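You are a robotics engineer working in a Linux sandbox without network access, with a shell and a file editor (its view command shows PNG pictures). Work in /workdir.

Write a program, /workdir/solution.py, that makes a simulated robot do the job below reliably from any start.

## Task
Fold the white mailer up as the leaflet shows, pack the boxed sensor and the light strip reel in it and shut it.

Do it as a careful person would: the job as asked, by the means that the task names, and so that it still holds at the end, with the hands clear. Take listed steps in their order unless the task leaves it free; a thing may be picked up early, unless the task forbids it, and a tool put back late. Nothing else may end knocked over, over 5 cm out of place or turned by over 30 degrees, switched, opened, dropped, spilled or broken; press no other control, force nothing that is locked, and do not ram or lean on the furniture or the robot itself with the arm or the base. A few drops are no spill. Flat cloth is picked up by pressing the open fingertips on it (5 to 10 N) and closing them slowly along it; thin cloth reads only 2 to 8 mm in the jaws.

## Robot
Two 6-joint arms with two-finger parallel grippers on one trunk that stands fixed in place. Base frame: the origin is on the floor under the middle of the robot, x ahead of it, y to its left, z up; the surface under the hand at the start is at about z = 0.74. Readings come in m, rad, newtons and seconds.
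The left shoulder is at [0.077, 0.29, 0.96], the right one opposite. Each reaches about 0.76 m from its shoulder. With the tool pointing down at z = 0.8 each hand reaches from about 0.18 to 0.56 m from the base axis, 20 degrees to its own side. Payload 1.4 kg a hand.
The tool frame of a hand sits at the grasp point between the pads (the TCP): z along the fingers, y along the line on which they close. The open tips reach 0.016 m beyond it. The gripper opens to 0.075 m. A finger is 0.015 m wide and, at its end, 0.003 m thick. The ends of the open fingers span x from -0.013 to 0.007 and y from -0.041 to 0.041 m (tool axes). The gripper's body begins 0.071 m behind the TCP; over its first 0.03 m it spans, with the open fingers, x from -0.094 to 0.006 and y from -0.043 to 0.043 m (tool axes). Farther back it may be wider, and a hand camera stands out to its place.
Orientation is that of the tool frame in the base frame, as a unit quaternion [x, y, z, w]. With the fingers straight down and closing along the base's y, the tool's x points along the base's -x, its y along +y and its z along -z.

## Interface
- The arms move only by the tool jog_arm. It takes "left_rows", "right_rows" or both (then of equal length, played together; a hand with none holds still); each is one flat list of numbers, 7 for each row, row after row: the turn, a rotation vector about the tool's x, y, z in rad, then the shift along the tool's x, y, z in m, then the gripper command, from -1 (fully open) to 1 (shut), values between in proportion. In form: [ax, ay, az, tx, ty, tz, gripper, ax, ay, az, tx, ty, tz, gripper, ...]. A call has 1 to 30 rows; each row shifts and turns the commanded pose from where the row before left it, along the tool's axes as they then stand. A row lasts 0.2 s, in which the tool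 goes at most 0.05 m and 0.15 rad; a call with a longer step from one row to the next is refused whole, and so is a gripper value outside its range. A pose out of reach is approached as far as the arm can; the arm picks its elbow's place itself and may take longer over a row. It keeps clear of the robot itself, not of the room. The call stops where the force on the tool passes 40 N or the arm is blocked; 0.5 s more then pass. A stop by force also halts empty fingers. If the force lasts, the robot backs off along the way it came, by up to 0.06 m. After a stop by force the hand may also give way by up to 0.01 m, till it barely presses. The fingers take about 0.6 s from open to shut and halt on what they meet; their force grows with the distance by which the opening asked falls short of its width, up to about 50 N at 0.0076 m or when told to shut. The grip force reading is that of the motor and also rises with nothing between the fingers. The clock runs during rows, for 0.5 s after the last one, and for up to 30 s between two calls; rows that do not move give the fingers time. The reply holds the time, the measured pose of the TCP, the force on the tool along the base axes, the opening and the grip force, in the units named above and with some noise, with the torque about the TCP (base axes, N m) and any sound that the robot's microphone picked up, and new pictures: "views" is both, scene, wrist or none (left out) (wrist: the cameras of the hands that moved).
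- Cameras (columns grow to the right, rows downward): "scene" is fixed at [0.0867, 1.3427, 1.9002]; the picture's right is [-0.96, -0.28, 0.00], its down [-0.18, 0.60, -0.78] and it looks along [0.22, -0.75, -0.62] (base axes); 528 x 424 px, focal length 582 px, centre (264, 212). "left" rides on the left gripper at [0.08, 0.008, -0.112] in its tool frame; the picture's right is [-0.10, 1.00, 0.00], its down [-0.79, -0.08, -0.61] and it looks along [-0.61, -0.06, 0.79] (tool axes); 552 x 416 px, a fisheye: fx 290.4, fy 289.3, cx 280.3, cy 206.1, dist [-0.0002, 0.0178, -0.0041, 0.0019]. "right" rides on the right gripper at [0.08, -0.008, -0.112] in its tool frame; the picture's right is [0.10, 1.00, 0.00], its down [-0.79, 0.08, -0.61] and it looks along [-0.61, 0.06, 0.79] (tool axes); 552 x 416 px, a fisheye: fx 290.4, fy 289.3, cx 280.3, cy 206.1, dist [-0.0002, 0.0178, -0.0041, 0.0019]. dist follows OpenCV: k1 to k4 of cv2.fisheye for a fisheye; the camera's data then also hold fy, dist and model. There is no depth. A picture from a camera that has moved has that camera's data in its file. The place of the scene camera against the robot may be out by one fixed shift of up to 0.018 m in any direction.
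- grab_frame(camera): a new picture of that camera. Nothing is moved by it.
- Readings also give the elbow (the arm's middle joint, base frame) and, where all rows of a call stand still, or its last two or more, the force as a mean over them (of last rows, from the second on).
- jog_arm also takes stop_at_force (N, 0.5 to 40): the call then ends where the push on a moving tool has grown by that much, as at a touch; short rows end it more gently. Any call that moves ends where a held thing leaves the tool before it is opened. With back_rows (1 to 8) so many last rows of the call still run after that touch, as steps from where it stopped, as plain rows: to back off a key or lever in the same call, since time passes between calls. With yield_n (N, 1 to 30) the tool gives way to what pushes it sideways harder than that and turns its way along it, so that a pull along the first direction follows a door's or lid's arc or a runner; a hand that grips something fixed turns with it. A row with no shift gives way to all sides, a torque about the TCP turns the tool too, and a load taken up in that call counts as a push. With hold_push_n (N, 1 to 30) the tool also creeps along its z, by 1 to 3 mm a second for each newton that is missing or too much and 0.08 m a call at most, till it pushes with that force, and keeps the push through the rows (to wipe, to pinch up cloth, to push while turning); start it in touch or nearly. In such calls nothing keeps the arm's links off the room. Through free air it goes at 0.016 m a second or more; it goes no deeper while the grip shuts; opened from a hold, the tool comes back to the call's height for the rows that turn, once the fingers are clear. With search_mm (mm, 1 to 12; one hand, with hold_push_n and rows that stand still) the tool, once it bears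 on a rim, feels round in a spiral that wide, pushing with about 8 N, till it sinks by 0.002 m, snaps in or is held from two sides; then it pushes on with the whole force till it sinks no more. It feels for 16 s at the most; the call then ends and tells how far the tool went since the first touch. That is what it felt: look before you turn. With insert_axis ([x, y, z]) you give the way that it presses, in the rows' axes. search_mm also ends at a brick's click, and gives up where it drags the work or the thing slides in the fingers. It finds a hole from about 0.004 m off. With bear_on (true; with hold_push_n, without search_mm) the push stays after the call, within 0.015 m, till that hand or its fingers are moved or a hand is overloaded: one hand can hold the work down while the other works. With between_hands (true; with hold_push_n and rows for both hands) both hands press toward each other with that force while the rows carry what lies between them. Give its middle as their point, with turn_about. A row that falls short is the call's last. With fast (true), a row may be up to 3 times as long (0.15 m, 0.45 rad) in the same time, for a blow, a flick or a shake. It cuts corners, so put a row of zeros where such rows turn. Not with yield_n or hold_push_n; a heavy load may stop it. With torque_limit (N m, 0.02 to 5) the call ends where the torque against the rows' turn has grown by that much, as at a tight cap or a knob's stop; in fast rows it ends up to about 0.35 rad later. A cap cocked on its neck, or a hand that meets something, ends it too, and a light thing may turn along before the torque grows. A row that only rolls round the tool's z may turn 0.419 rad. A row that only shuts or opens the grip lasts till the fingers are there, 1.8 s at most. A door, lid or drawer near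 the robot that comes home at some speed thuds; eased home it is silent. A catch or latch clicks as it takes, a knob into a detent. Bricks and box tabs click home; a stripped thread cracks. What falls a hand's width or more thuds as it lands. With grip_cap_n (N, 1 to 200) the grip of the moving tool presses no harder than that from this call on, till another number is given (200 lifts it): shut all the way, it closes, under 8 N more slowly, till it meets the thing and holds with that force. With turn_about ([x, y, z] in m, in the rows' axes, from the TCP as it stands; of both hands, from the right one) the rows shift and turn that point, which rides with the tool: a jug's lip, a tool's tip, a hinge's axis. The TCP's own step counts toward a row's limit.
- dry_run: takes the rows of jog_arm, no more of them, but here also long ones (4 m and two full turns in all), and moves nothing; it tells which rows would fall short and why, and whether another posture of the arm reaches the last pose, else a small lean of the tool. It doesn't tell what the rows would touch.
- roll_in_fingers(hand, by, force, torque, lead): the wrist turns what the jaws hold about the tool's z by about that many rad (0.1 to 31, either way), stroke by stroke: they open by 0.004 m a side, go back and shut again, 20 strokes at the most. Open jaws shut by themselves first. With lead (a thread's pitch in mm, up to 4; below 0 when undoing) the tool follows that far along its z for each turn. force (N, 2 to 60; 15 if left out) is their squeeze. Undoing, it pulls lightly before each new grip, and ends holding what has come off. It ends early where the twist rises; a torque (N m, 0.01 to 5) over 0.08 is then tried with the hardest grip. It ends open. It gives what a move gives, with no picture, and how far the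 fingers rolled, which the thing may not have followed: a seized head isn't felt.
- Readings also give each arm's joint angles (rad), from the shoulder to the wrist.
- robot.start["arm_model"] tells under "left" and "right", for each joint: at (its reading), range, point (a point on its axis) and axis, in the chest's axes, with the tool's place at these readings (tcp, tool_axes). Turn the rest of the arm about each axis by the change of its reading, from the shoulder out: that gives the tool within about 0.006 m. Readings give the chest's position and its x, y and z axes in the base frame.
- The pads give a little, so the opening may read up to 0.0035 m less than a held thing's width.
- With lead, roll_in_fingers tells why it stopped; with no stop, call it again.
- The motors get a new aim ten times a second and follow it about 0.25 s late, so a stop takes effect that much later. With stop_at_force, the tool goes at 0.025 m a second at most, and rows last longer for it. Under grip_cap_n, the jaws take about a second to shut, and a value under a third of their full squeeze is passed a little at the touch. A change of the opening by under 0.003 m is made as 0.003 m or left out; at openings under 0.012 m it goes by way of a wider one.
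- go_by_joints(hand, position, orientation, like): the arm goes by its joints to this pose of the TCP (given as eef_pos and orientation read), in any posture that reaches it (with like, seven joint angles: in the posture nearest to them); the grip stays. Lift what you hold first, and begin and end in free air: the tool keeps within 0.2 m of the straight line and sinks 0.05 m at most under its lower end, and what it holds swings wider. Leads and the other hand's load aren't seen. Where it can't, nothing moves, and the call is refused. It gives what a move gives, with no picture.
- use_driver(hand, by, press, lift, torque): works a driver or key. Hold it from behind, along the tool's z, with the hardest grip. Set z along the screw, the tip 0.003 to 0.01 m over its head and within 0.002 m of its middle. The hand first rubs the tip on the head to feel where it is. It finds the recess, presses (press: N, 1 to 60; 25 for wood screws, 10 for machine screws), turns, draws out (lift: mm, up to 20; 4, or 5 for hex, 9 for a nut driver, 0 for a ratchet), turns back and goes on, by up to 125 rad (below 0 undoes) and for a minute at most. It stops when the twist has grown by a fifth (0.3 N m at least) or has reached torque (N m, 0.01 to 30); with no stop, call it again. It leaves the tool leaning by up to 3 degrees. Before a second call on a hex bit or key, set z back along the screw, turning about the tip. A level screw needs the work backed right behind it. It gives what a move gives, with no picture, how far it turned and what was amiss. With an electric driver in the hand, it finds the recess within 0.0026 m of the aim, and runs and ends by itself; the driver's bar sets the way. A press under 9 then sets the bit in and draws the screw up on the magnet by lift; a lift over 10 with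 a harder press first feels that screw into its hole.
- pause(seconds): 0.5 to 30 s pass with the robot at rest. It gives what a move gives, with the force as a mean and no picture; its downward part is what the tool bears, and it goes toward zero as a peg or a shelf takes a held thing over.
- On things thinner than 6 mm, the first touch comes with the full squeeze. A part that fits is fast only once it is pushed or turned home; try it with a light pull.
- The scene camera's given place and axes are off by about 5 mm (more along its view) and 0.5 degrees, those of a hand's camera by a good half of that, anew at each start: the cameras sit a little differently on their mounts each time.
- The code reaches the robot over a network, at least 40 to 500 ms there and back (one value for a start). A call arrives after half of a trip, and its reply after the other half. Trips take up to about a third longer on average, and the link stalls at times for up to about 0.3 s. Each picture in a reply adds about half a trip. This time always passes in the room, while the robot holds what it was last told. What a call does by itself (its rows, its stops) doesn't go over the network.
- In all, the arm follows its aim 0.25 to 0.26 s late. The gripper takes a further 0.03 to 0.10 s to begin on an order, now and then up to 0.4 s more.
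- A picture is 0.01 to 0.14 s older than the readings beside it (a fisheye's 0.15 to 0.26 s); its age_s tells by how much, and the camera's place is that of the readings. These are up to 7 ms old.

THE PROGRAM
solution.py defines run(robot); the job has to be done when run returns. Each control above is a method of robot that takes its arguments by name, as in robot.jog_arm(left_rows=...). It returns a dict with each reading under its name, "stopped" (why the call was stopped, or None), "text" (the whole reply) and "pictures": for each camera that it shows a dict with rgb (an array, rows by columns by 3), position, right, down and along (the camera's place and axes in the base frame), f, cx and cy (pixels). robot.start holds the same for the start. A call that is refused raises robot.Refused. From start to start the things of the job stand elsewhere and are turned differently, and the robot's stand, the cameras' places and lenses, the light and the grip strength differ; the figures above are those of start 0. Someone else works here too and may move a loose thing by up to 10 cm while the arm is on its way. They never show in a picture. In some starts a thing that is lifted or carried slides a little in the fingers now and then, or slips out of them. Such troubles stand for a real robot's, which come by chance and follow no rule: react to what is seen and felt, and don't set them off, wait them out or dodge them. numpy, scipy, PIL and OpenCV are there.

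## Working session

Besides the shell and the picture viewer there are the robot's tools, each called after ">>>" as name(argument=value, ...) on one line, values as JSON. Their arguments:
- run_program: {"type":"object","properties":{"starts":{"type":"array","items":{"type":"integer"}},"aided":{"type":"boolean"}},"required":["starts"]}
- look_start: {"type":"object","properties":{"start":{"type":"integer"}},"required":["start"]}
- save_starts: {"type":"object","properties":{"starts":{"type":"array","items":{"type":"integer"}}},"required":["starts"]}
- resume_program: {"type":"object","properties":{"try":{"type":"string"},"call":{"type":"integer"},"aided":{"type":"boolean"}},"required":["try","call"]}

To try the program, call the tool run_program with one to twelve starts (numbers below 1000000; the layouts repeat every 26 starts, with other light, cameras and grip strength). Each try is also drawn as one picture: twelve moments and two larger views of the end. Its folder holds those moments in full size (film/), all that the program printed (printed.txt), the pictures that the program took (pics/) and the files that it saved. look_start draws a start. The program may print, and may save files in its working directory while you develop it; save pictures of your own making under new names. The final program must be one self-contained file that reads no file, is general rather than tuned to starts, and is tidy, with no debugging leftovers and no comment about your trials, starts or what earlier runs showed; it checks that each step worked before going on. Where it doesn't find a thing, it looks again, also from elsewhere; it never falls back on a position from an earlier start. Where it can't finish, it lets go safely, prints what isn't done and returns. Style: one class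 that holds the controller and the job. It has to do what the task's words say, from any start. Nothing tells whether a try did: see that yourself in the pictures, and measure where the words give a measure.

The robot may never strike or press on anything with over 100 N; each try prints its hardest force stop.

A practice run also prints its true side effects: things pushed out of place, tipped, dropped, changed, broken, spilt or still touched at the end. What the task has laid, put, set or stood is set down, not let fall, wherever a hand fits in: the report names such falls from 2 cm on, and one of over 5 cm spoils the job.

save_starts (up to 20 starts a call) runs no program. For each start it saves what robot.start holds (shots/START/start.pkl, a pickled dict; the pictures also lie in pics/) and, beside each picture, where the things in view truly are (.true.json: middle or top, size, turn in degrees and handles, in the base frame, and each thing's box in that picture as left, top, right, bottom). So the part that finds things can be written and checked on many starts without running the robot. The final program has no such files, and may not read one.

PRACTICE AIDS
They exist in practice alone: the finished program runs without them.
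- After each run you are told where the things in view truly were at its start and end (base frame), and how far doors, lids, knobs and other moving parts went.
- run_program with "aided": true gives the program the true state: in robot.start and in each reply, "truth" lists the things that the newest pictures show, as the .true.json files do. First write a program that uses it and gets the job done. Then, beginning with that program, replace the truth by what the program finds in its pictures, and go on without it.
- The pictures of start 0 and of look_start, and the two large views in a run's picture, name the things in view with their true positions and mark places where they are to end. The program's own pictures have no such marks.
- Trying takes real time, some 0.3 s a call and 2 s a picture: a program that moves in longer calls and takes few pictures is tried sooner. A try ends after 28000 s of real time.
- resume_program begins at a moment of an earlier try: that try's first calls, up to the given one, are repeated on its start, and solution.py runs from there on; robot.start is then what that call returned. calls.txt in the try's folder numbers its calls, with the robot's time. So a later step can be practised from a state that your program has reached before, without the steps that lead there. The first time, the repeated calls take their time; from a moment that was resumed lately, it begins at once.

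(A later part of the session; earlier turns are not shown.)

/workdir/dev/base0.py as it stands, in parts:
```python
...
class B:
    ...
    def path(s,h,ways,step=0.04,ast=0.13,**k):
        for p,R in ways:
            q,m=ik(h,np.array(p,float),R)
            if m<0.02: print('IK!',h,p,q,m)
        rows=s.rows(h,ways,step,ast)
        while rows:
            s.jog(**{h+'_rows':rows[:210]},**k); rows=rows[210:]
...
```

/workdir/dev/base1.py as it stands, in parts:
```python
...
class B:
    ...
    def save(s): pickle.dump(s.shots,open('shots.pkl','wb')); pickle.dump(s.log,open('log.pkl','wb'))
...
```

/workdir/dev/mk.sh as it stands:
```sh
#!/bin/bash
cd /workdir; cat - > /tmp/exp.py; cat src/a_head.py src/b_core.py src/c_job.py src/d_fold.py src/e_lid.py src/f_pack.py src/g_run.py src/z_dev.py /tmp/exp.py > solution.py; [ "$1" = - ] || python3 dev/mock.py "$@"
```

View /tmp/ends126.png

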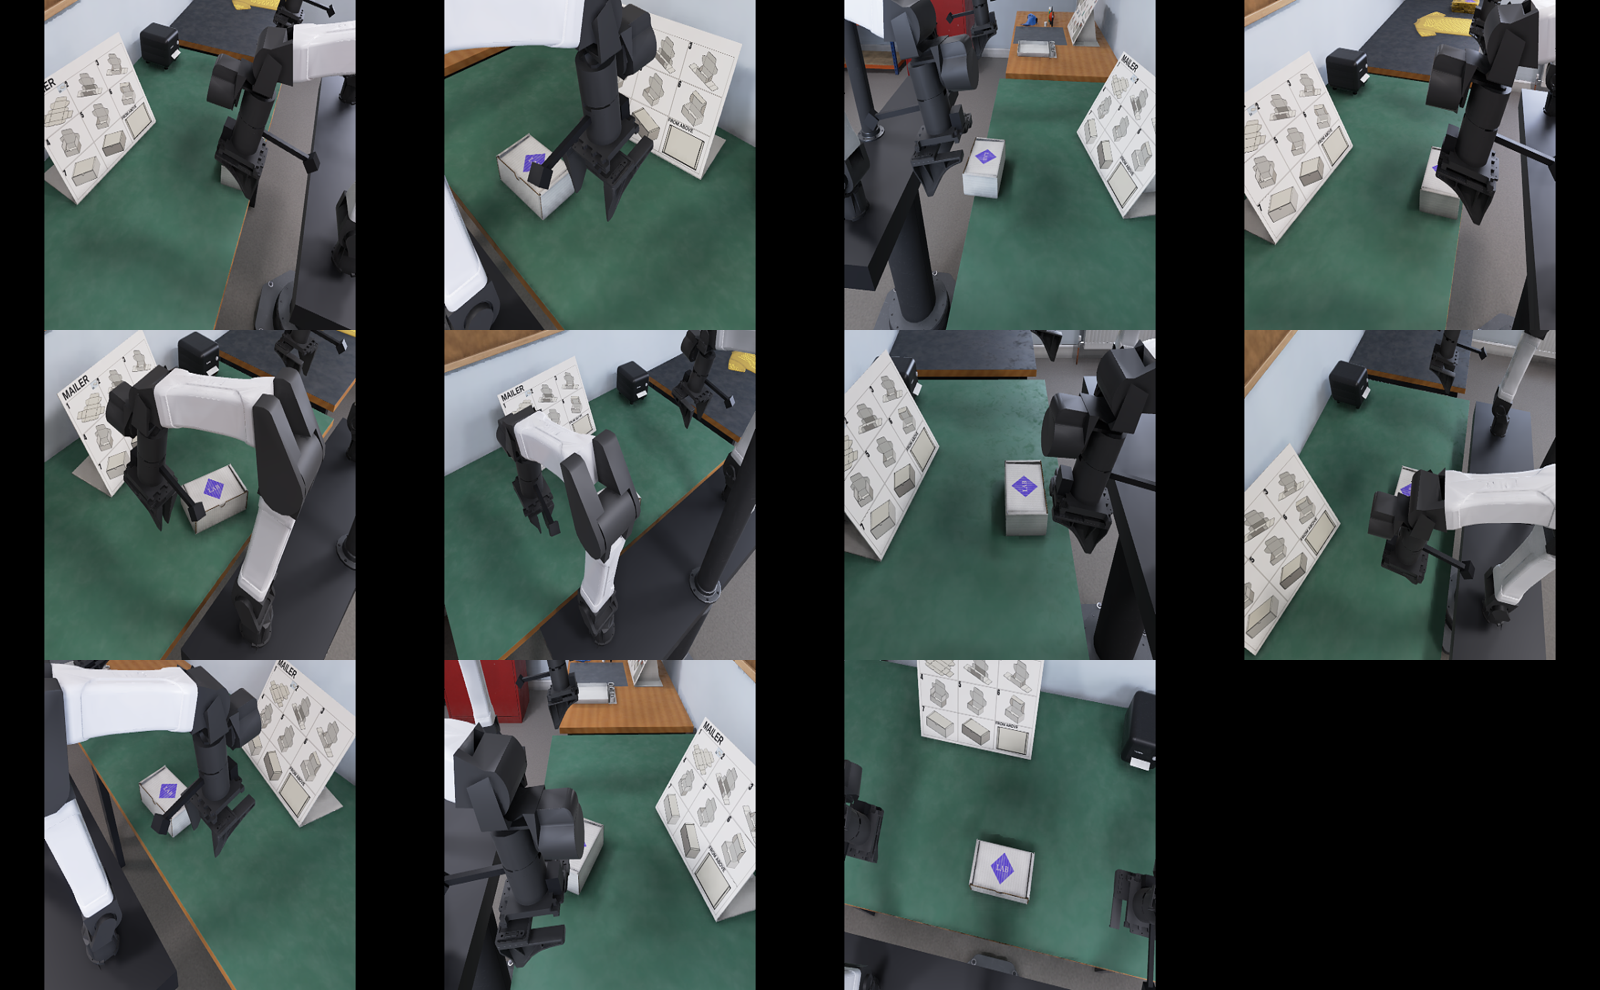

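```bash
cd /workdir; sed -n 222,440p src/d_fold.py; python3 - <<'E'
from PIL import Image, ImageDraw
import glob,json,os
fs=sorted(glob.glob('runs/126_start327/pics/*.png'))
fs=[f for f in fs if 418<=int(os.path.basename(f)[:3])<=540]
print([os.path.basename(f) for f in fs])
print(open(fs[0].replace('.png','.json')).read()[:600])
W=Image.new('RGB',(5*368,4*277))
for i,f in enumerate(fs[:20]):
    im=Image.open(f).convert('RGB').resize((368,277)); ImageDraw.Draw(im).text((5,5),os.path.basename(f),fill=(255,255,0))
    W.paste(im,((i%5)*368,(i//5)*277))
W.save('/tmp/f327.png')
E
```

```text
    @staticmethod
    def beside(s):
        """The pose of a hand that waits beside a side wall and looks at it."""
        return (-5, s * 240, 110), tool(0, 15, s * 45), 25

    def hold_by_ear(self, s):
        """Takes a back ear, stands the back wall upright by it, and presses it onto the floor.

        An ear on a wall that leans back is too high for the side wall to be rolled over it.
        """
        def place(wall, ear):
            return self.on_card(("back ear", s), (88, s * 127, 0), {"back": wall, ("back ear", s): ear})[0]

        for _ in range(3):
            self.hover({s: ((-20, s * 90, 140), tool(0, 22), 34)})
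            self.see(s)
            wall, tilt = self.angle("back"), 38
            start, axes = place(wall, self.angle(("back ear", s))), tool(0, np.clip(tilt + wall - 87, 5, tilt))
            self.settle(s, [start - 70 * axes[:, 2], start], axes, tolerance=2.5)
            self.set_jaws(s, 0, 35, 5)
            self.note("gap", self.gap(s))
            if self.gap(s) > 0.4:
                self.move(s, [place(89, 88)] * 2, tool(0, tilt, -s * 3), [-X - 2 * Z, -10 * Z], stride=8)
                self.assume(("back ear", s), 92, 6)
                for _ in range(3):
                    self.assume("back", 88, 5)
                    self.see(-s)
                    self.note("back", self.angle("back"), tilt)
                    if abs(self.angle("back") - 88.5) < 2:
                        break
                    tilt += np.clip(1.5 * (88.5 - self.angle("back")), -4, 4)
                    self.move(s, place(89, 88), tool(0, tilt, -s * 3))
                return
            self.release(s)
        raise Unfinished("the mailer could not be held by its ear")

    def hold_by_wall(self, s, x, z, tilt, goal):
        """Takes a finished side wall from above, slides the tray to a pose, and holds it down there."""
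        axes, place = tool(0, tilt), np.array([x, s * 90, z])
        for _ in range(3):
            self.hover({s: (place + [-15, s * 10, 70], axes, 36)})
            self.see(s)
            self.settle(s, [place + [-8, 0, 45], place], tolerance=2)
            self.set_jaws(s, 0, 45, 5)
            self.note("gap", self.gap(s))
            if 5 < self.gap(s) < 14:
                place = self.where(s)
                if self.off(goal) > 1:
                    self.forget(POSE, goal, [4, 4, 0.04])
                self.move(s, [place] * 2, axes, [0 * Z, -10 * Z], stride=8, swing=0.05)
                return
            self.release(s)
        raise Unfinished("the mailer could not be held by its wall")

    def release(self, s):
        """Lets go of the ear or wall that a hand holds."""
        self.move(s, self.where(s), force=(0, 0, 0), rest=0)
        self.set_jaws(s, 32)
        self.move(s, self.where(s) + [-20, 0, 70], rest=0)

    def side_path(self, s, angles, push=2.3):
        """Places, tool axes and forces with which the jaws, as a fork round the inner wall, swing the outer wall."""
        path = []
        for angle in angles:
            inner, tilt = np.interp(angle, [0, 40], [45, 10]), np.interp(angle, [14, 74], [15, ROLL_TILT + 3])
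            place = self.on_card(("inner", s), (-5, s * 178, -1.5), {("outer", s): angle, ("top", s): 0, ("inner", s): inner})[0]
            path.append((place, tool(0, tilt, s * (90 - angle - inner)), push * about(X, s * angle) @ Z))
        return zip(*path)

    def start_side(self, s):
        """Lifts the outer wall to upright, from where it springs back half way."""
        self.shovel(s, -5, 221, 164, 15, 45)
        self.follow(s, *self.side_path(s, [5, 14, 26, 42, 58, 74, 88]))
        self.note("peak", peek=-s)
        self.follow(s, *self.side_path(s, [66, 44], push=0.4))
        self.assume(("outer", s), 42)
        self.assume(("inner", s), 19)
        self.back_out(s, 75, 25)

    def roll_path(self, s, steps):
        """Places of the inner fingertip on the inner wall, tool axes, forces and openings.

        A step holds the outer, top and inner angle, the distance from the inner crease, the tool's lean, the force, and
        the opening. With no opening given, the other finger holds the outer wall upright and the force is downward.
        """
        path = []
        for outer, top, inner, along, lean, force, *gap in steps:
            angles = {("outer", s): outer, ("top", s): top, ("inner", s): inner}
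            place, card = self.on_card(("inner", s), (ROLL_X, s * (163 + along), -1.5), angles)
            opening = gap[0] if gap else (96 - s * place[1]) / np.cos(np.radians(lean))
            path.append((place, tool(0, ROLL_TILT, s * lean), force * (card[:, 2] if gap else -Z), opening))
        return zip(*path)

    def approach(self, s, place, axes, gap):
        """Brings a hand from beside a side wall, along its fingers, to a place."""
        self.move(s, [(ROLL_X, s * 250, self.where(s)[2]), place - 50 * axes[:, 2], place], axes, jaws=gap)

    def raise_side(self, s):
        """Pushes the outer wall upright and bends its top over. The top gives only while the finger pushes close to it."""
        raising = [(self.angle(("outer", s)) - 14, 0, 20, 14, 68, 0, 0), (56, 2, 22, 13, 66, 2, 0), (72, 2, 22, 12, 60, 2.2, 20)]
        raising += [(89, 4, 23, 10, lean, 2.5, 45) for lean in (52, 48, 45)]
        bending = [(90, top, inner, 10, 45, force, 45) for top, inner, force in
                   ((10, 28, 6), (20, 31, 10), (38, 33, 12), (62, 35, 13), (90, 35, 13))]
        places, axes, forces, gaps = self.roll_path(s, raising + bending)
        self.point[s] = TIP
        self.approach(s, places[0], axes[0], 0)
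        self.follow(s, places[1:], axes[1:], forces[1:], gaps[1:], finger=-s)
        self.note("bent", places[-1] - self.where(s), side=s)
        self.follow(s, *self.roll_path(s, [(90, 72, 25, 18, 38, 2), (90, 68, 24, 34, 26, 1.5), (90, 68, 24, 50, 18, 1.5)]), finger=-s)

    def prop_side(self, s):
        """Pushes a side that has sprung open upright again, with the other finger over its fold."""
        angles = np.linspace(self.angle(("outer", s)) - 14, 90, 5)
        places = [self.on_card(("outer", s), (ROLL_X, s * 139, -1.5), {("outer", s): angle})[0] for angle in angles]
        axes = [tool(0, ROLL_TILT, s * lean) for lean in np.linspace(55, 38, 5)]
        self.point[s] = TIP + s * 33 * Y
        self.approach(s, places[0], axes[0], 66)
        self.follow(s, places[1:], axes[1:], (0, -s * 3.5, 0))
        self.follow(s, *self.roll_path(s, [(90, 55, 55, 46, 30, 1), (90, 60, 60, 48, 20, 1.5)]), finger=-s)

    def roll_side(self, s):
        """Folds the inner wall down with a finger far out on it, since the tabs get over the floor only when pushed from close by."""
        sprung = self.angle(("top", s)) + self.angle(("inner", s)) > 70
        self.prop_side(s) if sprung else self.raise_side(s)
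        steps = [(86, 29, 50, 15, 2), (97, 39, 49, 11, 2.5), (97, 56, 48, 5, 2), (97, 66, 47, -3, 1)]
        self.follow(s, *self.roll_path(s, [(90, *step) for step in steps[int(sprung):]]), finger=-s)

    def squeeze_side(self, s):
        """Squeezes the inner wall against the outer one, rocking it until its tabs are over their slots."""
        self.point[s] = TIP
        place = np.array([ROLL_X, s * 89, self.where(s)[2]])
        self.set_jaws(s, 0, 35, 5)
        self.note("squeezed", self.gap(s), self.where(s), side=s)
        for lean in -6, 8, -6, 8, -6:
            if self.gap(s) < 12:
                break
            self.move(s, place, tool(0, ROLL_TILT, s * lean), (0, 0, 0), swing=0.05, rest=2)
            self.note("rocked", self.gap(s), self.where(s), side=s)

    def seat_tabs(self, s):
        """Leans the jaws inward, so that the inner pad draws the tabs down into their slots, and lets go.

        The mailer has to be free to slide along as the wrist gives way.
        """
        self.release(-s)
        self.hover({-s: self.beside(-s)})
        self.set_jaws(s, 0, 14, 1)
        start = self.where(s)
        for lean in 9, 13, 17, 21, 24:
            self.move(s, start, tool(0, ROLL_TILT, -s * lean), -7 * Z, swing=0.05, rest=2)
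            self.note("leant", lean, self.gap(s), self.where(s), np.degrees(self.true_arm(s)[1][1, 2]), self.clicks, side=s)
            if self.clicks:
                break
        self.move(s, start, tool(0, ROLL_TILT, -s * 4), (0, 0, 0), swing=0.08)
        self.state[:2] += (self.frame()[1] @ (self.where(s) - start))[:2]
        self.set_jaws(s, 38)
        self.note("open", self.gap(s), self.where(s), side=s)
        self.move(s, self.where(s) + [[0, 0, 8], [-25, 0, 90]], tool(0, ROLL_TILT), rest=0)

    def side_closed(self, s):
        """Looks whether a side that was rolled stands closed or has sprung open."""
        for ear in "front ear", "back ear":
            self.assume((ear, s), 88, 3)
        panels = [ANGLE[name, s] for name in ("outer", "top", "inner")]
        shapes = np.radians([(90, 82, 98), (52, 58, 48), (51, 42, 63), (44, 8, 24)])
        self.forget(panels, shapes[0 if self.clicks else 1], 0.07)
        self.doubt(POSE, [6, 6, 0.05])
        self.hover({s: self.beside(s)})
        if not self.refit_from(self.take_view(s), panels, shapes, 0.07):
            self.see(s)
            self.refit_from(self.take_view(s), panels, shapes, 0.07)
        self.see(s)
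        return self.angle(("outer", s)) > 80

    def click_side(self, s):
        """Presses the tabs fully home from the top of the wall."""
        axes, place = tool(0, ROLL_TILT), np.array([ROLL_X, s * 87.5, 62])
        self.hover({s: (place + [-20, 0, 55], axes, 3)})
        self.point[s] = lowest_edge(axes)
        self.settle(s, place + 13 * Z)
        self.move(s, place - 3 * Z, stride=3)
        self.move(s, [place] * 3, force=np.outer([-6, -13, -20], Z), rest=2)
        self.note("pressed", self.where(s), self.felt(s), side=s)
        self.move(s, self.where(s) + [[0, 0, 0], [0, 0, 6], [-20, 0, 50]], force=(0, 0, 0), rest=0)

    def lock(self, s):
        """Notes that a side is locked, so that its panels and the walls at its ears move no more."""
        self.locked.add(s)
        for panel in "front", "back", *((name, s) for name in SIDE_PANELS if name != "wing"):
            self.assume(panel, 89.7, 0.3)
            self.loose.discard(ANGLE[panel])

    def fold_side(self, s):
        """Rolls one side over its ears until its tabs are home, while the other hand holds the mailer.

        They are home when they click, or when the side stays closed after they were twice seated and pressed.
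        """
        outer, inner = ("outer", s), ("inner", s)
        if not self.locked and self.angle(outer) < 25:
            self.align(self.bench(62), SIDE_GRIPS)
        for attempt in self.until(lambda: s in self.locked, f"the {HAND[s]} side does not stay closed"):
            self.clicks = 0
            self.hover({s: self.beside(s)})
            self.hold_by_wall(-s, -12, 35, 32, self.bench(62)) if -s in self.locked else self.hold_by_ear(-s)
            self.side_closed(s) if self.angle(outer) > 25 else self.see(s)
            for _ in self.until_bent(outer, 25):
                self.start_fold(inner)
                self.hover({s: self.beside(s)})
                self.start_side(s)
                self.see(s, {outer: (0, 95)})
            self.roll_side(s)
            self.squeeze_side(s)
            self.seat_tabs(s)
            if self.side_closed(s):
                if not self.clicks:
                    self.click_side(s)
                if self.clicks or attempt:
                    self.lock(s)
['418_left.png', '419_right.png', '422_left.png', '426_right.png', '427_right.png', '448_right.png', '472_left.png', '473_right.png', '476_left.png', '483_right.png', '485_right.png', '487_right.png', '490_right.png', '491_right.png', '528_right.png', '529_right.png', '531_right.png', '533_right.png', '535_right.png', '537_right.png', '538_right.png']
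{"position": [0.2266, 0.1765, 1.0795], "right": [0.0805, 0.9968, 0.007], "down": [0.509, -0.0472, 0.8595], "along": [0.857, -0.0656, -0.5111], "f": 290.4, "cx": 280.3, "cy": 206.1, "fy": 289.3, "dist": [-0.0002, 0.0178, -0.0041, 0.0019], "model": "fisheye", "age_s": 0.236}
```

View /tmp/f327.png

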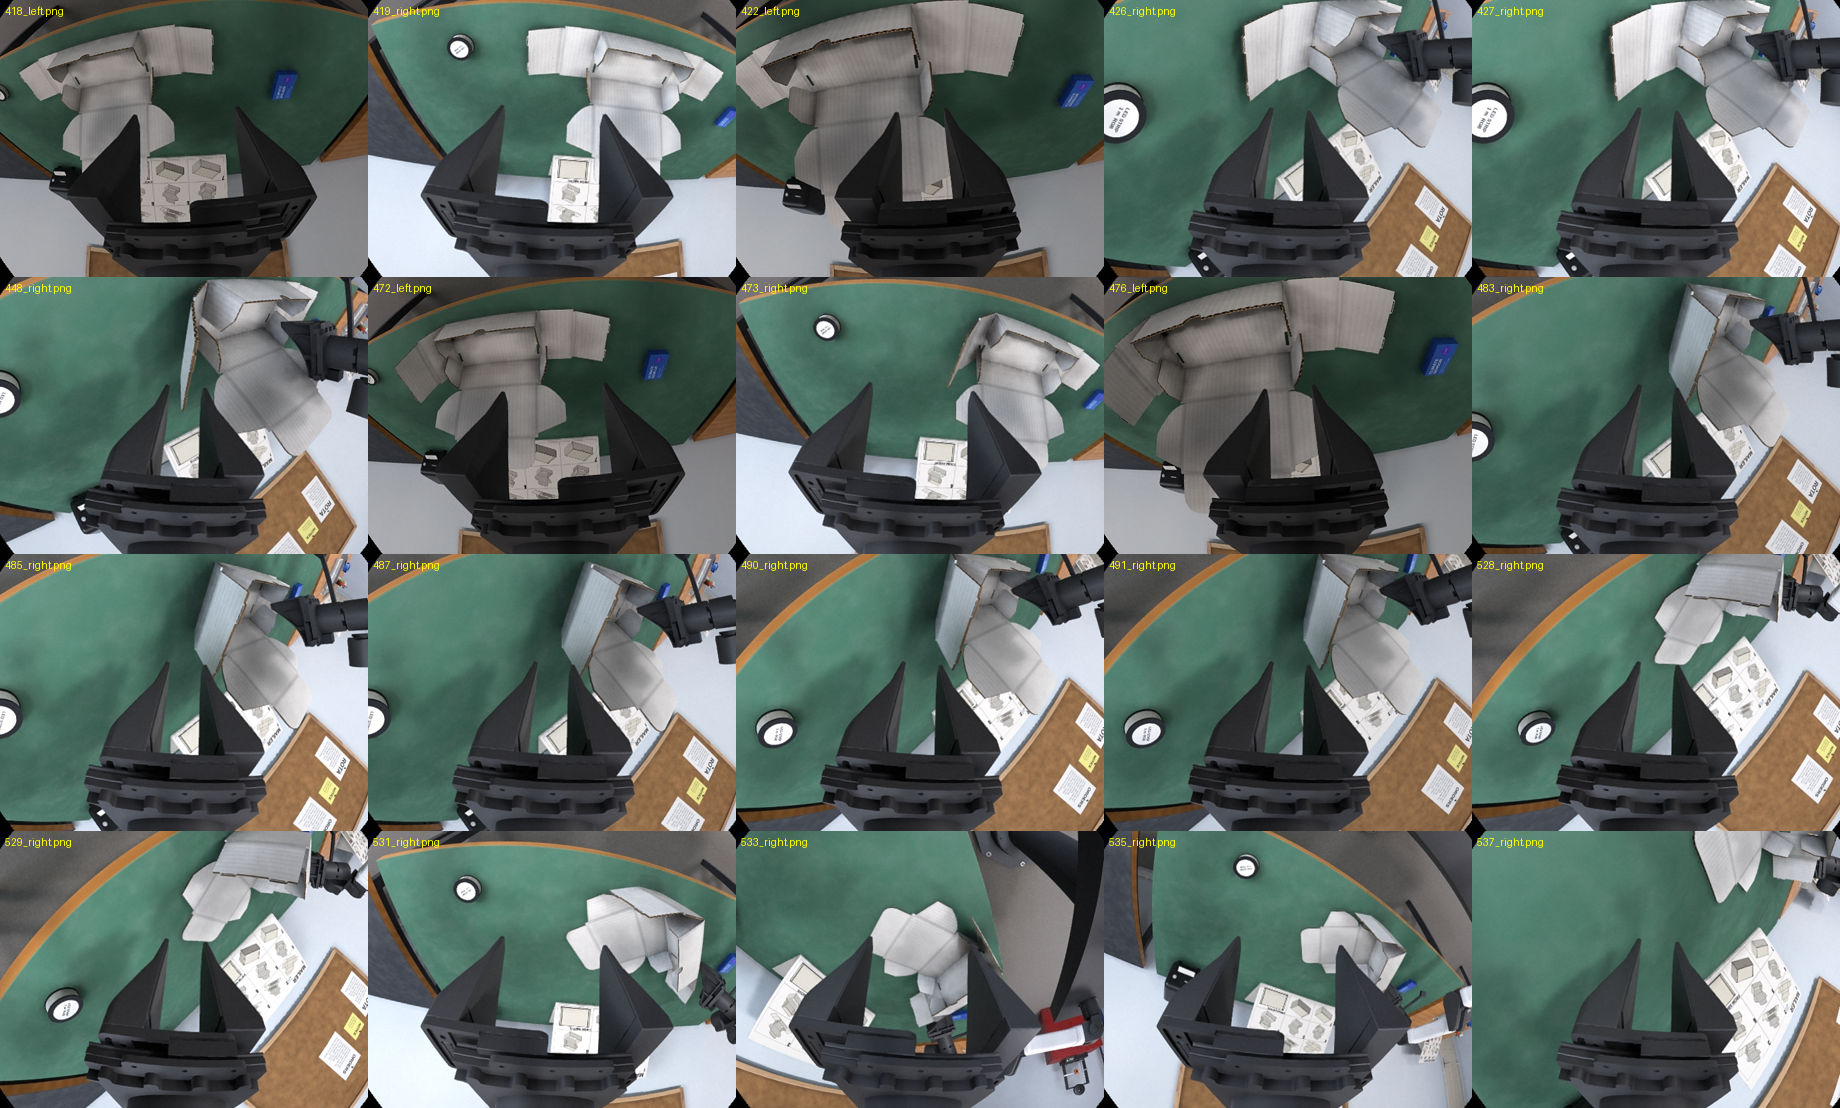

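```bash
cd /workdir; cat /tmp/full.py; dev/mk.sh - < /tmp/full.py; grep -n "truth" src/*.py | head
```

```text
SILENT=True
def exp(j): j.prepare(); rest(j)
src/z_dev.py:20:        s.calls=0; s.truth={}; s.shots=[]; s.fresh=set(); s.quiet=False; s.trace=0; s.peeks=True; s.said={}; s.lastck=-9; s.stop_at=None
src/z_dev.py:28:        for t in r.get('truth',[]) or []:
src/z_dev.py:29:            n=t['name'].replace('white mailer ',''); s.truth[n]=t; s.fresh.add(n)
src/z_dev.py:30:        seen={t['name'].replace('white mailer ',''):t for t in r.get('truth',[]) or []}
src/z_dev.py:34:                if e and TRUE[w] not in seen and 'white mailer' in s.truth:
src/z_dev.py:35:                    x=np.array(e['axis'])*h*(1 if w=='back' else -1); d=np.radians(s.truth['white mailer']['yaw']+90)
src/z_dev.py:36:                    s.truth[TRUE[w]]=dict(s.truth.get(TRUE[w],{}),now=np.degrees(np.arctan2(x[2],(x[0]*np.cos(d)+x[1]*np.sin(d))*(1 if w=='back' else -1)))); s.fresh.add(TRUE[w])
src/z_dev.py:43:        s.shots.append(dict(cam=HAND[h],pic=pic,tag=str(s.calls),read={k:v for k,v in s.reading.items() if k not in('pictures','truth')},truth=dict(s.truth),fresh=set(s.fresh),state=s.state.copy(),cov=s.cov.copy(),rising={k:v.copy() for k,v in s.rising.items()},white=dict(s.white),touched=s.touched))
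src/z_dev.py:53:        m=s.truth.get('white mailer'); a=[]
src/z_dev.py:55:            e=s.angle(p); t=s.truth[n]['now'] if n in s.fresh else None
```

>>> run_program(starts=[327], aided=true)

```text
start 327: the program ran to its end; ended at 1193 s after 749 calls; force stops 0; side effects: none; picture: runs/127_start327/film.png
truly, at the start (base frame, m): white mailer middle [0.47, 0.102, 0.741], turned -71.0 degrees; boxed sensor middle [0.68, 0.415, 0.749], turned 106.0 degrees; white mailer inside top [0.474, 0.104, 0.743], turned -71.0 degrees; light strip reel middle [0.435, -0.23, 0.748], turned -29.0 degrees; white mailer right front ear middle [0.425, -0.034, 0.741], turned to -0.0 degrees (shut 90.0, open 0.0); white mailer front wall middle [0.387, 0.074, 0.741], turned to 0.0 degrees (shut 90.0, open 0.0); white mailer right outer wall middle [0.51, -0.016, 0.741], turned to -0.0 degrees (shut 90.0, open 0.0); white mailer right wall top middle [0.521, -0.049, 0.741], turned to 0.0 degrees (shut 90.0, open 0.0); white mailer left front ear middle [0.351, 0.184, 0.741], turned to -0.0 degrees (shut 90.0, open 0.0); white mailer right inner wall middle [0.532, -0.082, 0.741], turned to 0.0 degrees (shut 90.0, open 0.0); white mailer left inner wall middle [0.408, 0.286, 0.741], turned to 0.0 degrees (shut 90.0, open 0.0); white mailer left outer wall middle [0.43, 0.221, 0.741], turned to -0.0 degrees (shut 90.0, open 0.0); white mailer right back ear middle [0.589, 0.021, 0.741], turned to 0.0 degrees (shut 90.0, open 0.0); white mailer left wall top middle [0.419, 0.254, 0.741], turned to 0.0 degrees (shut 90.0, open 0.0); white mailer back wall middle [0.554, 0.131, 0.741], turned to -0.0 degrees (shut 90.0, open 0.0); white mailer left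 back ear middle [0.515, 0.239, 0.741], turned to 0.0 degrees (shut 90.0, open 0.0)
truly, at the end (base frame, m): white mailer middle [0.422, -0.002, 0.741], turned -94.0 degrees; white mailer right wall top middle [0.416, -0.092, 0.805], turned to 79.6 degrees (shut 90.0, open 0.0); white mailer left wall top middle [0.429, 0.088, 0.805], turned to 79.6 degrees (shut 90.0, open 0.0); white mailer right outer wall middle [0.416, -0.095, 0.773], turned to 89.6 degrees (shut 90.0, open 0.0); white mailer right inner wall middle [0.416, -0.088, 0.775], turned to 99.6 degrees (shut 90.0, open 0.0); white mailer left outer wall middle [0.429, 0.091, 0.773], turned to 89.6 degrees (shut 90.0, open 0.0); white mailer left inner wall middle [0.429, 0.084, 0.775], turned to 99.6 degrees (shut 90.0, open 0.0); white mailer left lid wing middle [0.429, 0.078, 0.779], turned to 94.0 degrees (shut 90.0, open 0.0); white mailer lid middle [0.423, -0.002, 0.802], turned to 91.3 degrees (shut 90.0, open 0.0); white mailer front wall middle [0.366, 0.002, 0.773], turned to 89.3 degrees (shut 90.0, open 0.0); white mailer back wall middle [0.478, -0.006, 0.773], turned to 91.1 degrees (shut 90.0, open 0.0)
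truly, parts that move: white mailer right front ear turns from 90 (shut) to 0 (open) degrees: -0 at the start, -77.4 to 157 on the way, 89.5 at the end; white mailer front wall turns from 90 (shut) to 0 (open) degrees: 0 at the start, 0 to 160.9 on the way, 89.3 at the end; white mailer right outer wall turns from 90 (shut) to 0 (open) degrees: -0 at the start, -0.1 to 90.4 on the way, 89.6 at the end; white mailer right wall top turns from 90 (shut) to 0 (open) degrees: 0 at the start, -1.4 to 97.9 on the way, 79.6 at the end; white mailer left front ear turns from 90 (shut) to 0 (open) degrees: -0 at the start, -77.4 to 156.4 on the way, 89.5 at the end; white mailer right inner wall turns from 90 (shut) to 0 (open) degrees: 0 at the start, 0 to 110.4 on the way, 99.6 at the end; white mailer left inner wall turns from 90 (shut) to 0 (open) degrees: 0 at the start, 0 to 109.4 on the way, 99.6 at the end; white mailer left outer wall turns from 90 (shut) to 0 (open) degrees: -0 at the start, -0.1 to 90.4 on the way, 89.6 at the end
DONE | looks failed 0
```

```bash
cd /workdir; cp old/solution_126.py solution.py; ls -t runs | head -1; cat src/b_core.py | grep -n "def "
```

```text
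127_start327
11:    def __init__(self, robot):
34:    def read_pose(self, s):
38:    def read_joints(self, s):
41:    def gap(self, s):
44:    def nearness(self, s, q):
48:    def error_basis(self, s, q):
56:    def joint_error(self, s, q, rising, state):
60:    def arrive(self, s, q):
69:    def learn(self, rows, misses, noise):
75:    def true_arm(self, s):
79:    def frame(self):
83:    def where(self, s):
89:    def angle(self, panel):
92:    def doubt(self, indices, spread):
96:    def forget(self, indices, values, spread):
104:    def take_view(self, s):
109:    def make_view(self, s, picture):
140:    def camera(self, view, state):
149:    def expected_edges(self, view, state):
179:    def edge_response(view, edges, reach):
187:        def at(profile, *shifts):
197:    def edge_jacobian(self, view, state, points, normals, push, panels=None):
203:        def swing(pivots, directions):
217:    def fit(self, view, start, reaches=(14, 9, 6, 4, 3)):
246:    def match(self, view, state):
254:    def likely_shifts(self, view, reach=40):
267:    def calibrate_camera(self, views):
293:    def table_map(self, view, image, height=0.0, pitch=4.0):
299:    def silhouette(self, eye, pose):
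309:    def search_mailer(self, view, swing):
327:    def plan(self, s, places, axes=None, force=None, jaws=None, stride=35.0, swing=0.11):
363:    def order(s, q, gap):
368:    def play(self, orders, rest=1, **options):
398:    def resync(self, s):
407:    def move(self, s, places, axes=None, force=None, jaws=None, stride=35.0, swing=0.11, rest=1):
410:    def hover(self, poses):
423:    def settle(self, s, place, axes=None, jaws=None, tolerance=1.2, stride=35.0):
443:    def set_jaws(self, s, gap, cap=200, rest=3):
447:    def compliance(self, s):
453:    def make_up(self, s, place, extra):
458:    def follow(self, s, places, axes, forces, jaws=None, finger=0, stride=12.0, within=np.inf):
472:    def on_card(self, panel, point, angles={}):
```

```bash
cd /workdir; cmp solution.py runs/126_start327/solution.py && echo same_as_tested; sed -n 360,470p src/b_core.py
```

```text
same_as_tested
        return rows

    @staticmethod
    def order(s, q, gap):
        q = np.clip(q, LIMITS[:, 0] + 0.005, LIMITS[:, 1] - 0.005)
        q[2] = max(q[2], FOREARM_BEND + 0.1)
        return (*forward(s, q)[:2], gap)

    def play(self, orders, rest=1, **options):
        """Takes one or both hands through their commanded poses, then rests.

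        A stop puts the commands of both hands back to where they are. If it was only card that left the jaws, they go on.
        """
        count = max(len(own) for own in orders.values()) + rest
        last = {s: orders[s][-1] if orders.get(s) else (*self.command[s], self.jaws[s]) for s in HAND}
        hands, steps = list(orders), [{s: (orders.get(s, [])[k:] or [last[s]])[0] for s in HAND} for k in range(count)]
        stops = 0
        while steps:
            rows, done = {s: [] for s in hands}, []
            while steps and len(done) < 25:
                moves = {s: (steps[0][s][0] - self.command[s][0], rotvec(self.command[s][1].T @ steps[0][s][1])) for s in hands}
                parts = int(max(max(np.linalg.norm(shift) / 49, np.linalg.norm(twist) / 0.148) for shift, twist in moves.values())) + 1
                for s, (shift, twist) in moves.items():
                    rows[s] += [*twist / parts, *shift @ self.command[s][1] / parts / 1000, 1 - steps[0][s][2] / 37.5]
                    self.command[s] = self.command[s][0] + shift / parts, self.command[s][1] @ turn(twist / parts)
                done.append(steps.pop(0) if parts == 1 else None)
            self.reading = self.robot.jog_arm(**{HAND[s] + "_rows": [float(v) for v in rows[s]] for s in hands}, **options)
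            self.clicks += "".join(re.findall(r"heard:.*", self.reading["text"])).count("click")
            self.strayed |= {s for s in hands if HAND[s] + " hand out of reach" in self.reading["text"]}
            if self.reading["stopped"]:
                self.strayed = set()
                self.command, stops = {s: self.read_pose(s) for s in HAND}, stops + 1
                if "left the tool" not in self.reading["stopped"] or stops > 3:
                    self.aim, self.load = {s: self.true_arm(s)[:2] for s in HAND}, {s: np.zeros(3) for s in HAND}
                    raise Bumped("a hand was stopped on its way")
                row = int(re.search(r"row (\d+)", self.reading["stopped"] + " row 1").group(1))
                hands, steps = list(HAND), [step for step in done[row - 1:] if step] + steps or [last]

    def resync(self, s):
        """After rows that fell short, makes the robot's commanded pose known again. The hand must be in free air."""
        if s in self.strayed:
            tcp, axes = self.read_pose(s)
            with suppress(self.robot.Refused):
                self.reading = self.robot.go_by_joints(hand=HAND[s], position=(tcp / 1000).tolist(),
                                                       orientation=Rotation.from_matrix(axes).as_quat().tolist())
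            self.command[s], self.strayed = (tcp, axes), self.strayed - {s}

    def move(self, s, places, axes=None, force=None, jaws=None, stride=35.0, swing=0.11, rest=1):
        self.play({s: self.plan(s, places, axes, force, jaws, stride, swing)}, rest)

    def hover(self, poses):
        """Takes hands by their joints through free air to poses: place, tool axes and opening."""
        origin, heading = self.frame()
        orders = {}
        for s, (place, axes, gap) in poses.items():
            self.resync(s)
            self.point[s] = TIP
            start, end = inverse(s, *self.aim[s])[0], inverse(s, origin + heading @ (place - axes @ TIP), heading @ axes)[0]
            way = [forward(s, q)[:2] for q in np.linspace(start, end, int(abs(end - start).max() / 0.1) + 2)[1:]]
            orders[s] = self.plan(s, [(tcp + own @ TIP - origin) @ heading for tcp, own in way], [heading.T @ own for _, own in way],
                                  (0, 0, 0), np.linspace(self.jaws[s], gap, len(way) + 1)[1:], stride=45, swing=0.145)
        self.play(orders, rest=2)

    def settle(self, s, place, axes=None, jaws=None, tolerance=1.2, stride=35.0):
        """Moves through free air, then learns the joints' lag from what is missing until the hand is there."""
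        for _ in range(4):
            self.resync(s)
            before = self.read_joints(s)
            self.move(s, place, axes, (0, 0, 0), jaws, stride, rest=2)
            place, axes = np.reshape(place, (-1, 3))[-1], None
            q = self.read_joints(s)
            lag = inverse(s, *self.command[s])[0] - q
            missing = inverse(s, *self.aim[s])[0] - q - self.joint_error(s, q, self.rising[s], self.state)
            for j, up in enumerate(self.rising[s]):
                sign = 2 * up - 1
                if (q[j] - before[j]) * sign > 0.0015:
                    self.lag[s][up, j] += 0.7 * np.clip(lag[j] - self.lag[s][up, j], -0.015, 0.015)
                elif missing[j] * sign > 0.002:
                    self.lag[s][up, j] += 0.002 * sign
            self.lag[s] = np.clip(self.lag[s], LAG - 0.022, LAG + 0.022)
            if np.linalg.norm(self.where(s) - place) < tolerance:
                break

    def set_jaws(self, s, gap, cap=200, rest=3):
        self.jaws[s] = float(gap)
        self.play({s: []}, rest, grip_cap_n=cap)

    def compliance(self, s):
        """How far (mm/N) the working point gives way, in the mailer frame."""
        tcp, axes, points, joints = self.true_arm(s)
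        levers = np.cross(joints, tcp + axes @ self.point[s] - points) @ self.frame()[1]
        return levers.T @ (levers / STIFFNESS[:, None])

    def make_up(self, s, place, extra):
        """The extra force with which the next move makes up for what the working point is short of a place."""
        extra = extra + 0.7 * np.linalg.solve(self.compliance(s) + 0.3 * np.eye(3), place - self.where(s))
        return extra * min(1, 9 / max(np.linalg.norm(extra), 1e-6))

    def follow(self, s, places, axes, forces, jaws=None, finger=0, stride=12.0, within=np.inf):
        """Takes the working point, or one fingertip, through places against a load. Tries up to thrice to get within reach of each."""
        count, extra = len(places), np.zeros(3)
        for place, own, force, gap in zip(places, np.broadcast_to(axes, (count, 3, 3)), np.broadcast_to(forces, (count, 3)),
                                          np.broadcast_to(self.jaws[s] if jaws is None else jaws, count)):
            if finger:
                self.point[s] = TIP + finger * gap / 2 * Y
            for _ in range(3):
                self.move(s, place, own, force + extra, gap, stride, rest=0)
                self.note("follow", place, place - self.where(s), force + extra, trace=s)
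                extra = self.make_up(s, place, extra)
                if np.linalg.norm((place - self.where(s))[:2]) < within:
                    break
```

```bash
cd /workdir; grep -nE "self\.note|truth|open\(|pickle|imwrite|\.save\(|TODO|DEBUG|start [0-9]+|trial" solution.py | head; grep -nE "^class |^def run|^import|^from" solution.py; grep -n "print(" solution.py; python3 - <<'E'
from PIL import Image, ImageDraw
import glob,os,cv2,numpy as np
ss=[313,315,317,319,321,323,324,329,331,333,335]
W=Image.new('RGB',(4*460,3*346))
for i,s in enumerate(ss):
    fs=[f for f in sorted(glob.glob(f'runs/126_start{s}/pics/*.png')) if 'scene' not in f]
    best=None
    for f in fs[-22:]:
        h=cv2.cvtColor(cv2.imread(f),cv2.COLOR_BGR2HSV)
        n=int(((h[...,0]>104)&(h[...,0]<118)&(h[...,1]>150)&(h[...,2]>50)).sum())
        if n>450: best=f
    best=best or fs[-8]
    im=Image.open(best).convert('RGB').resize((460,346)); ImageDraw.Draw(im).text((5,5),f'{s} {os.path.basename(best)}',fill=(255,255,0))
    W.paste(im,((i%4)*460,(i//4)*346))
W.save('/tmp/inside126.png')
E
```

```text
6:import re
7:from contextlib import suppress
9:import cv2
10:import numpy as np
11:from scipy.spatial.distance import cdist
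12:from scipy.spatial.transform import Rotation
244:class Unfinished(Exception):
248:class Bumped(Unfinished):
252:class MailerJob:
1894:def run(robot):
1845:                print(f"Looking again because {trouble}.")
1890:            print(f"Stopped because {trouble}. Not done: {', '.join(name for name, _ in steps)}.")
```

View /tmp/inside126.png

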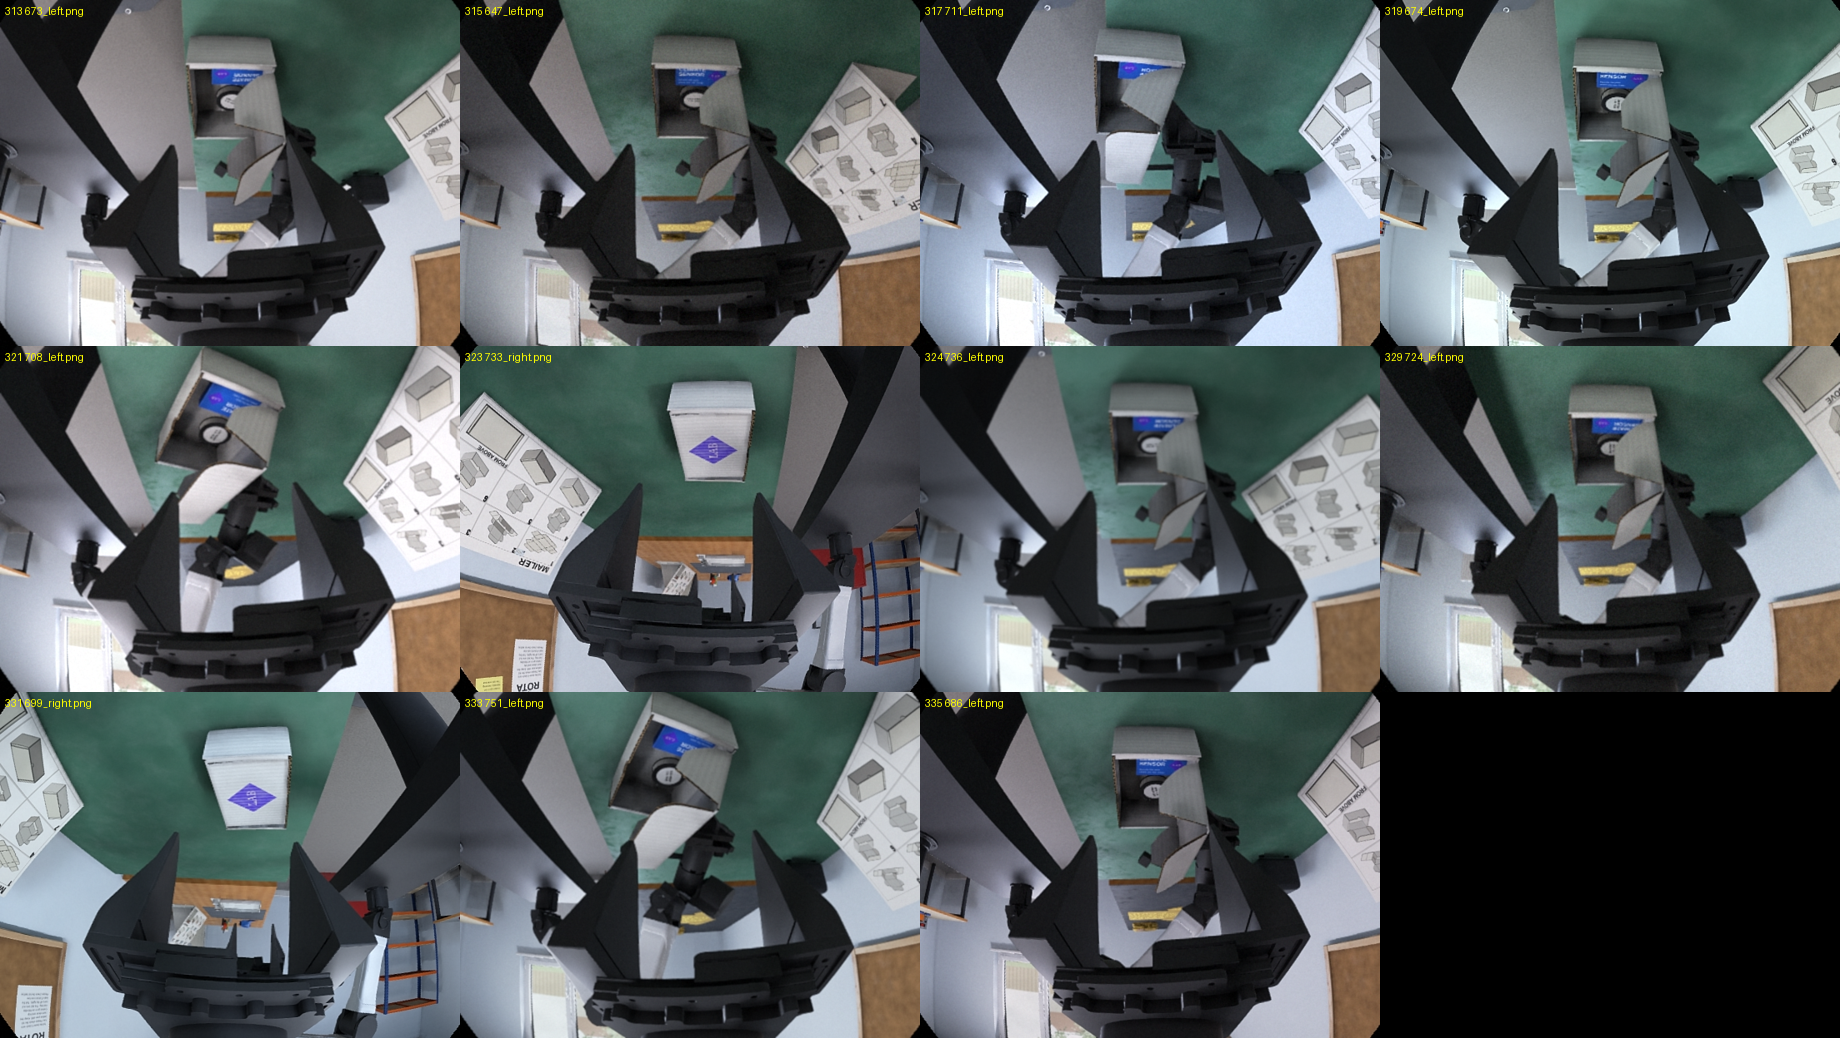

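```bash
cd /workdir; python3 - <<'E'
from PIL import Image, ImageDraw
import glob,os
W=Image.new('RGB',(6*300,6*226))
for i,s in enumerate([317,323,331]):
    fs=[f for f in sorted(glob.glob(f'runs/126_start{s}/pics/*.png')) if 'scene' not in f][-14:-2]
    for k,f in enumerate(fs):
        im=Image.open(f).convert('RGB').crop((110,0,450,256)).resize((300,226)); ImageDraw.Draw(im).text((5,5),f'{s} {os.path.basename(f)}',fill=(255,255,0))
        W.paste(im,((k%6)*300,(2*i+k//6)*226))
W.save('/tmp/inside3.png')
E
cmp solution.py runs/126_start335/solution.py && echo same
```

```text
same
```

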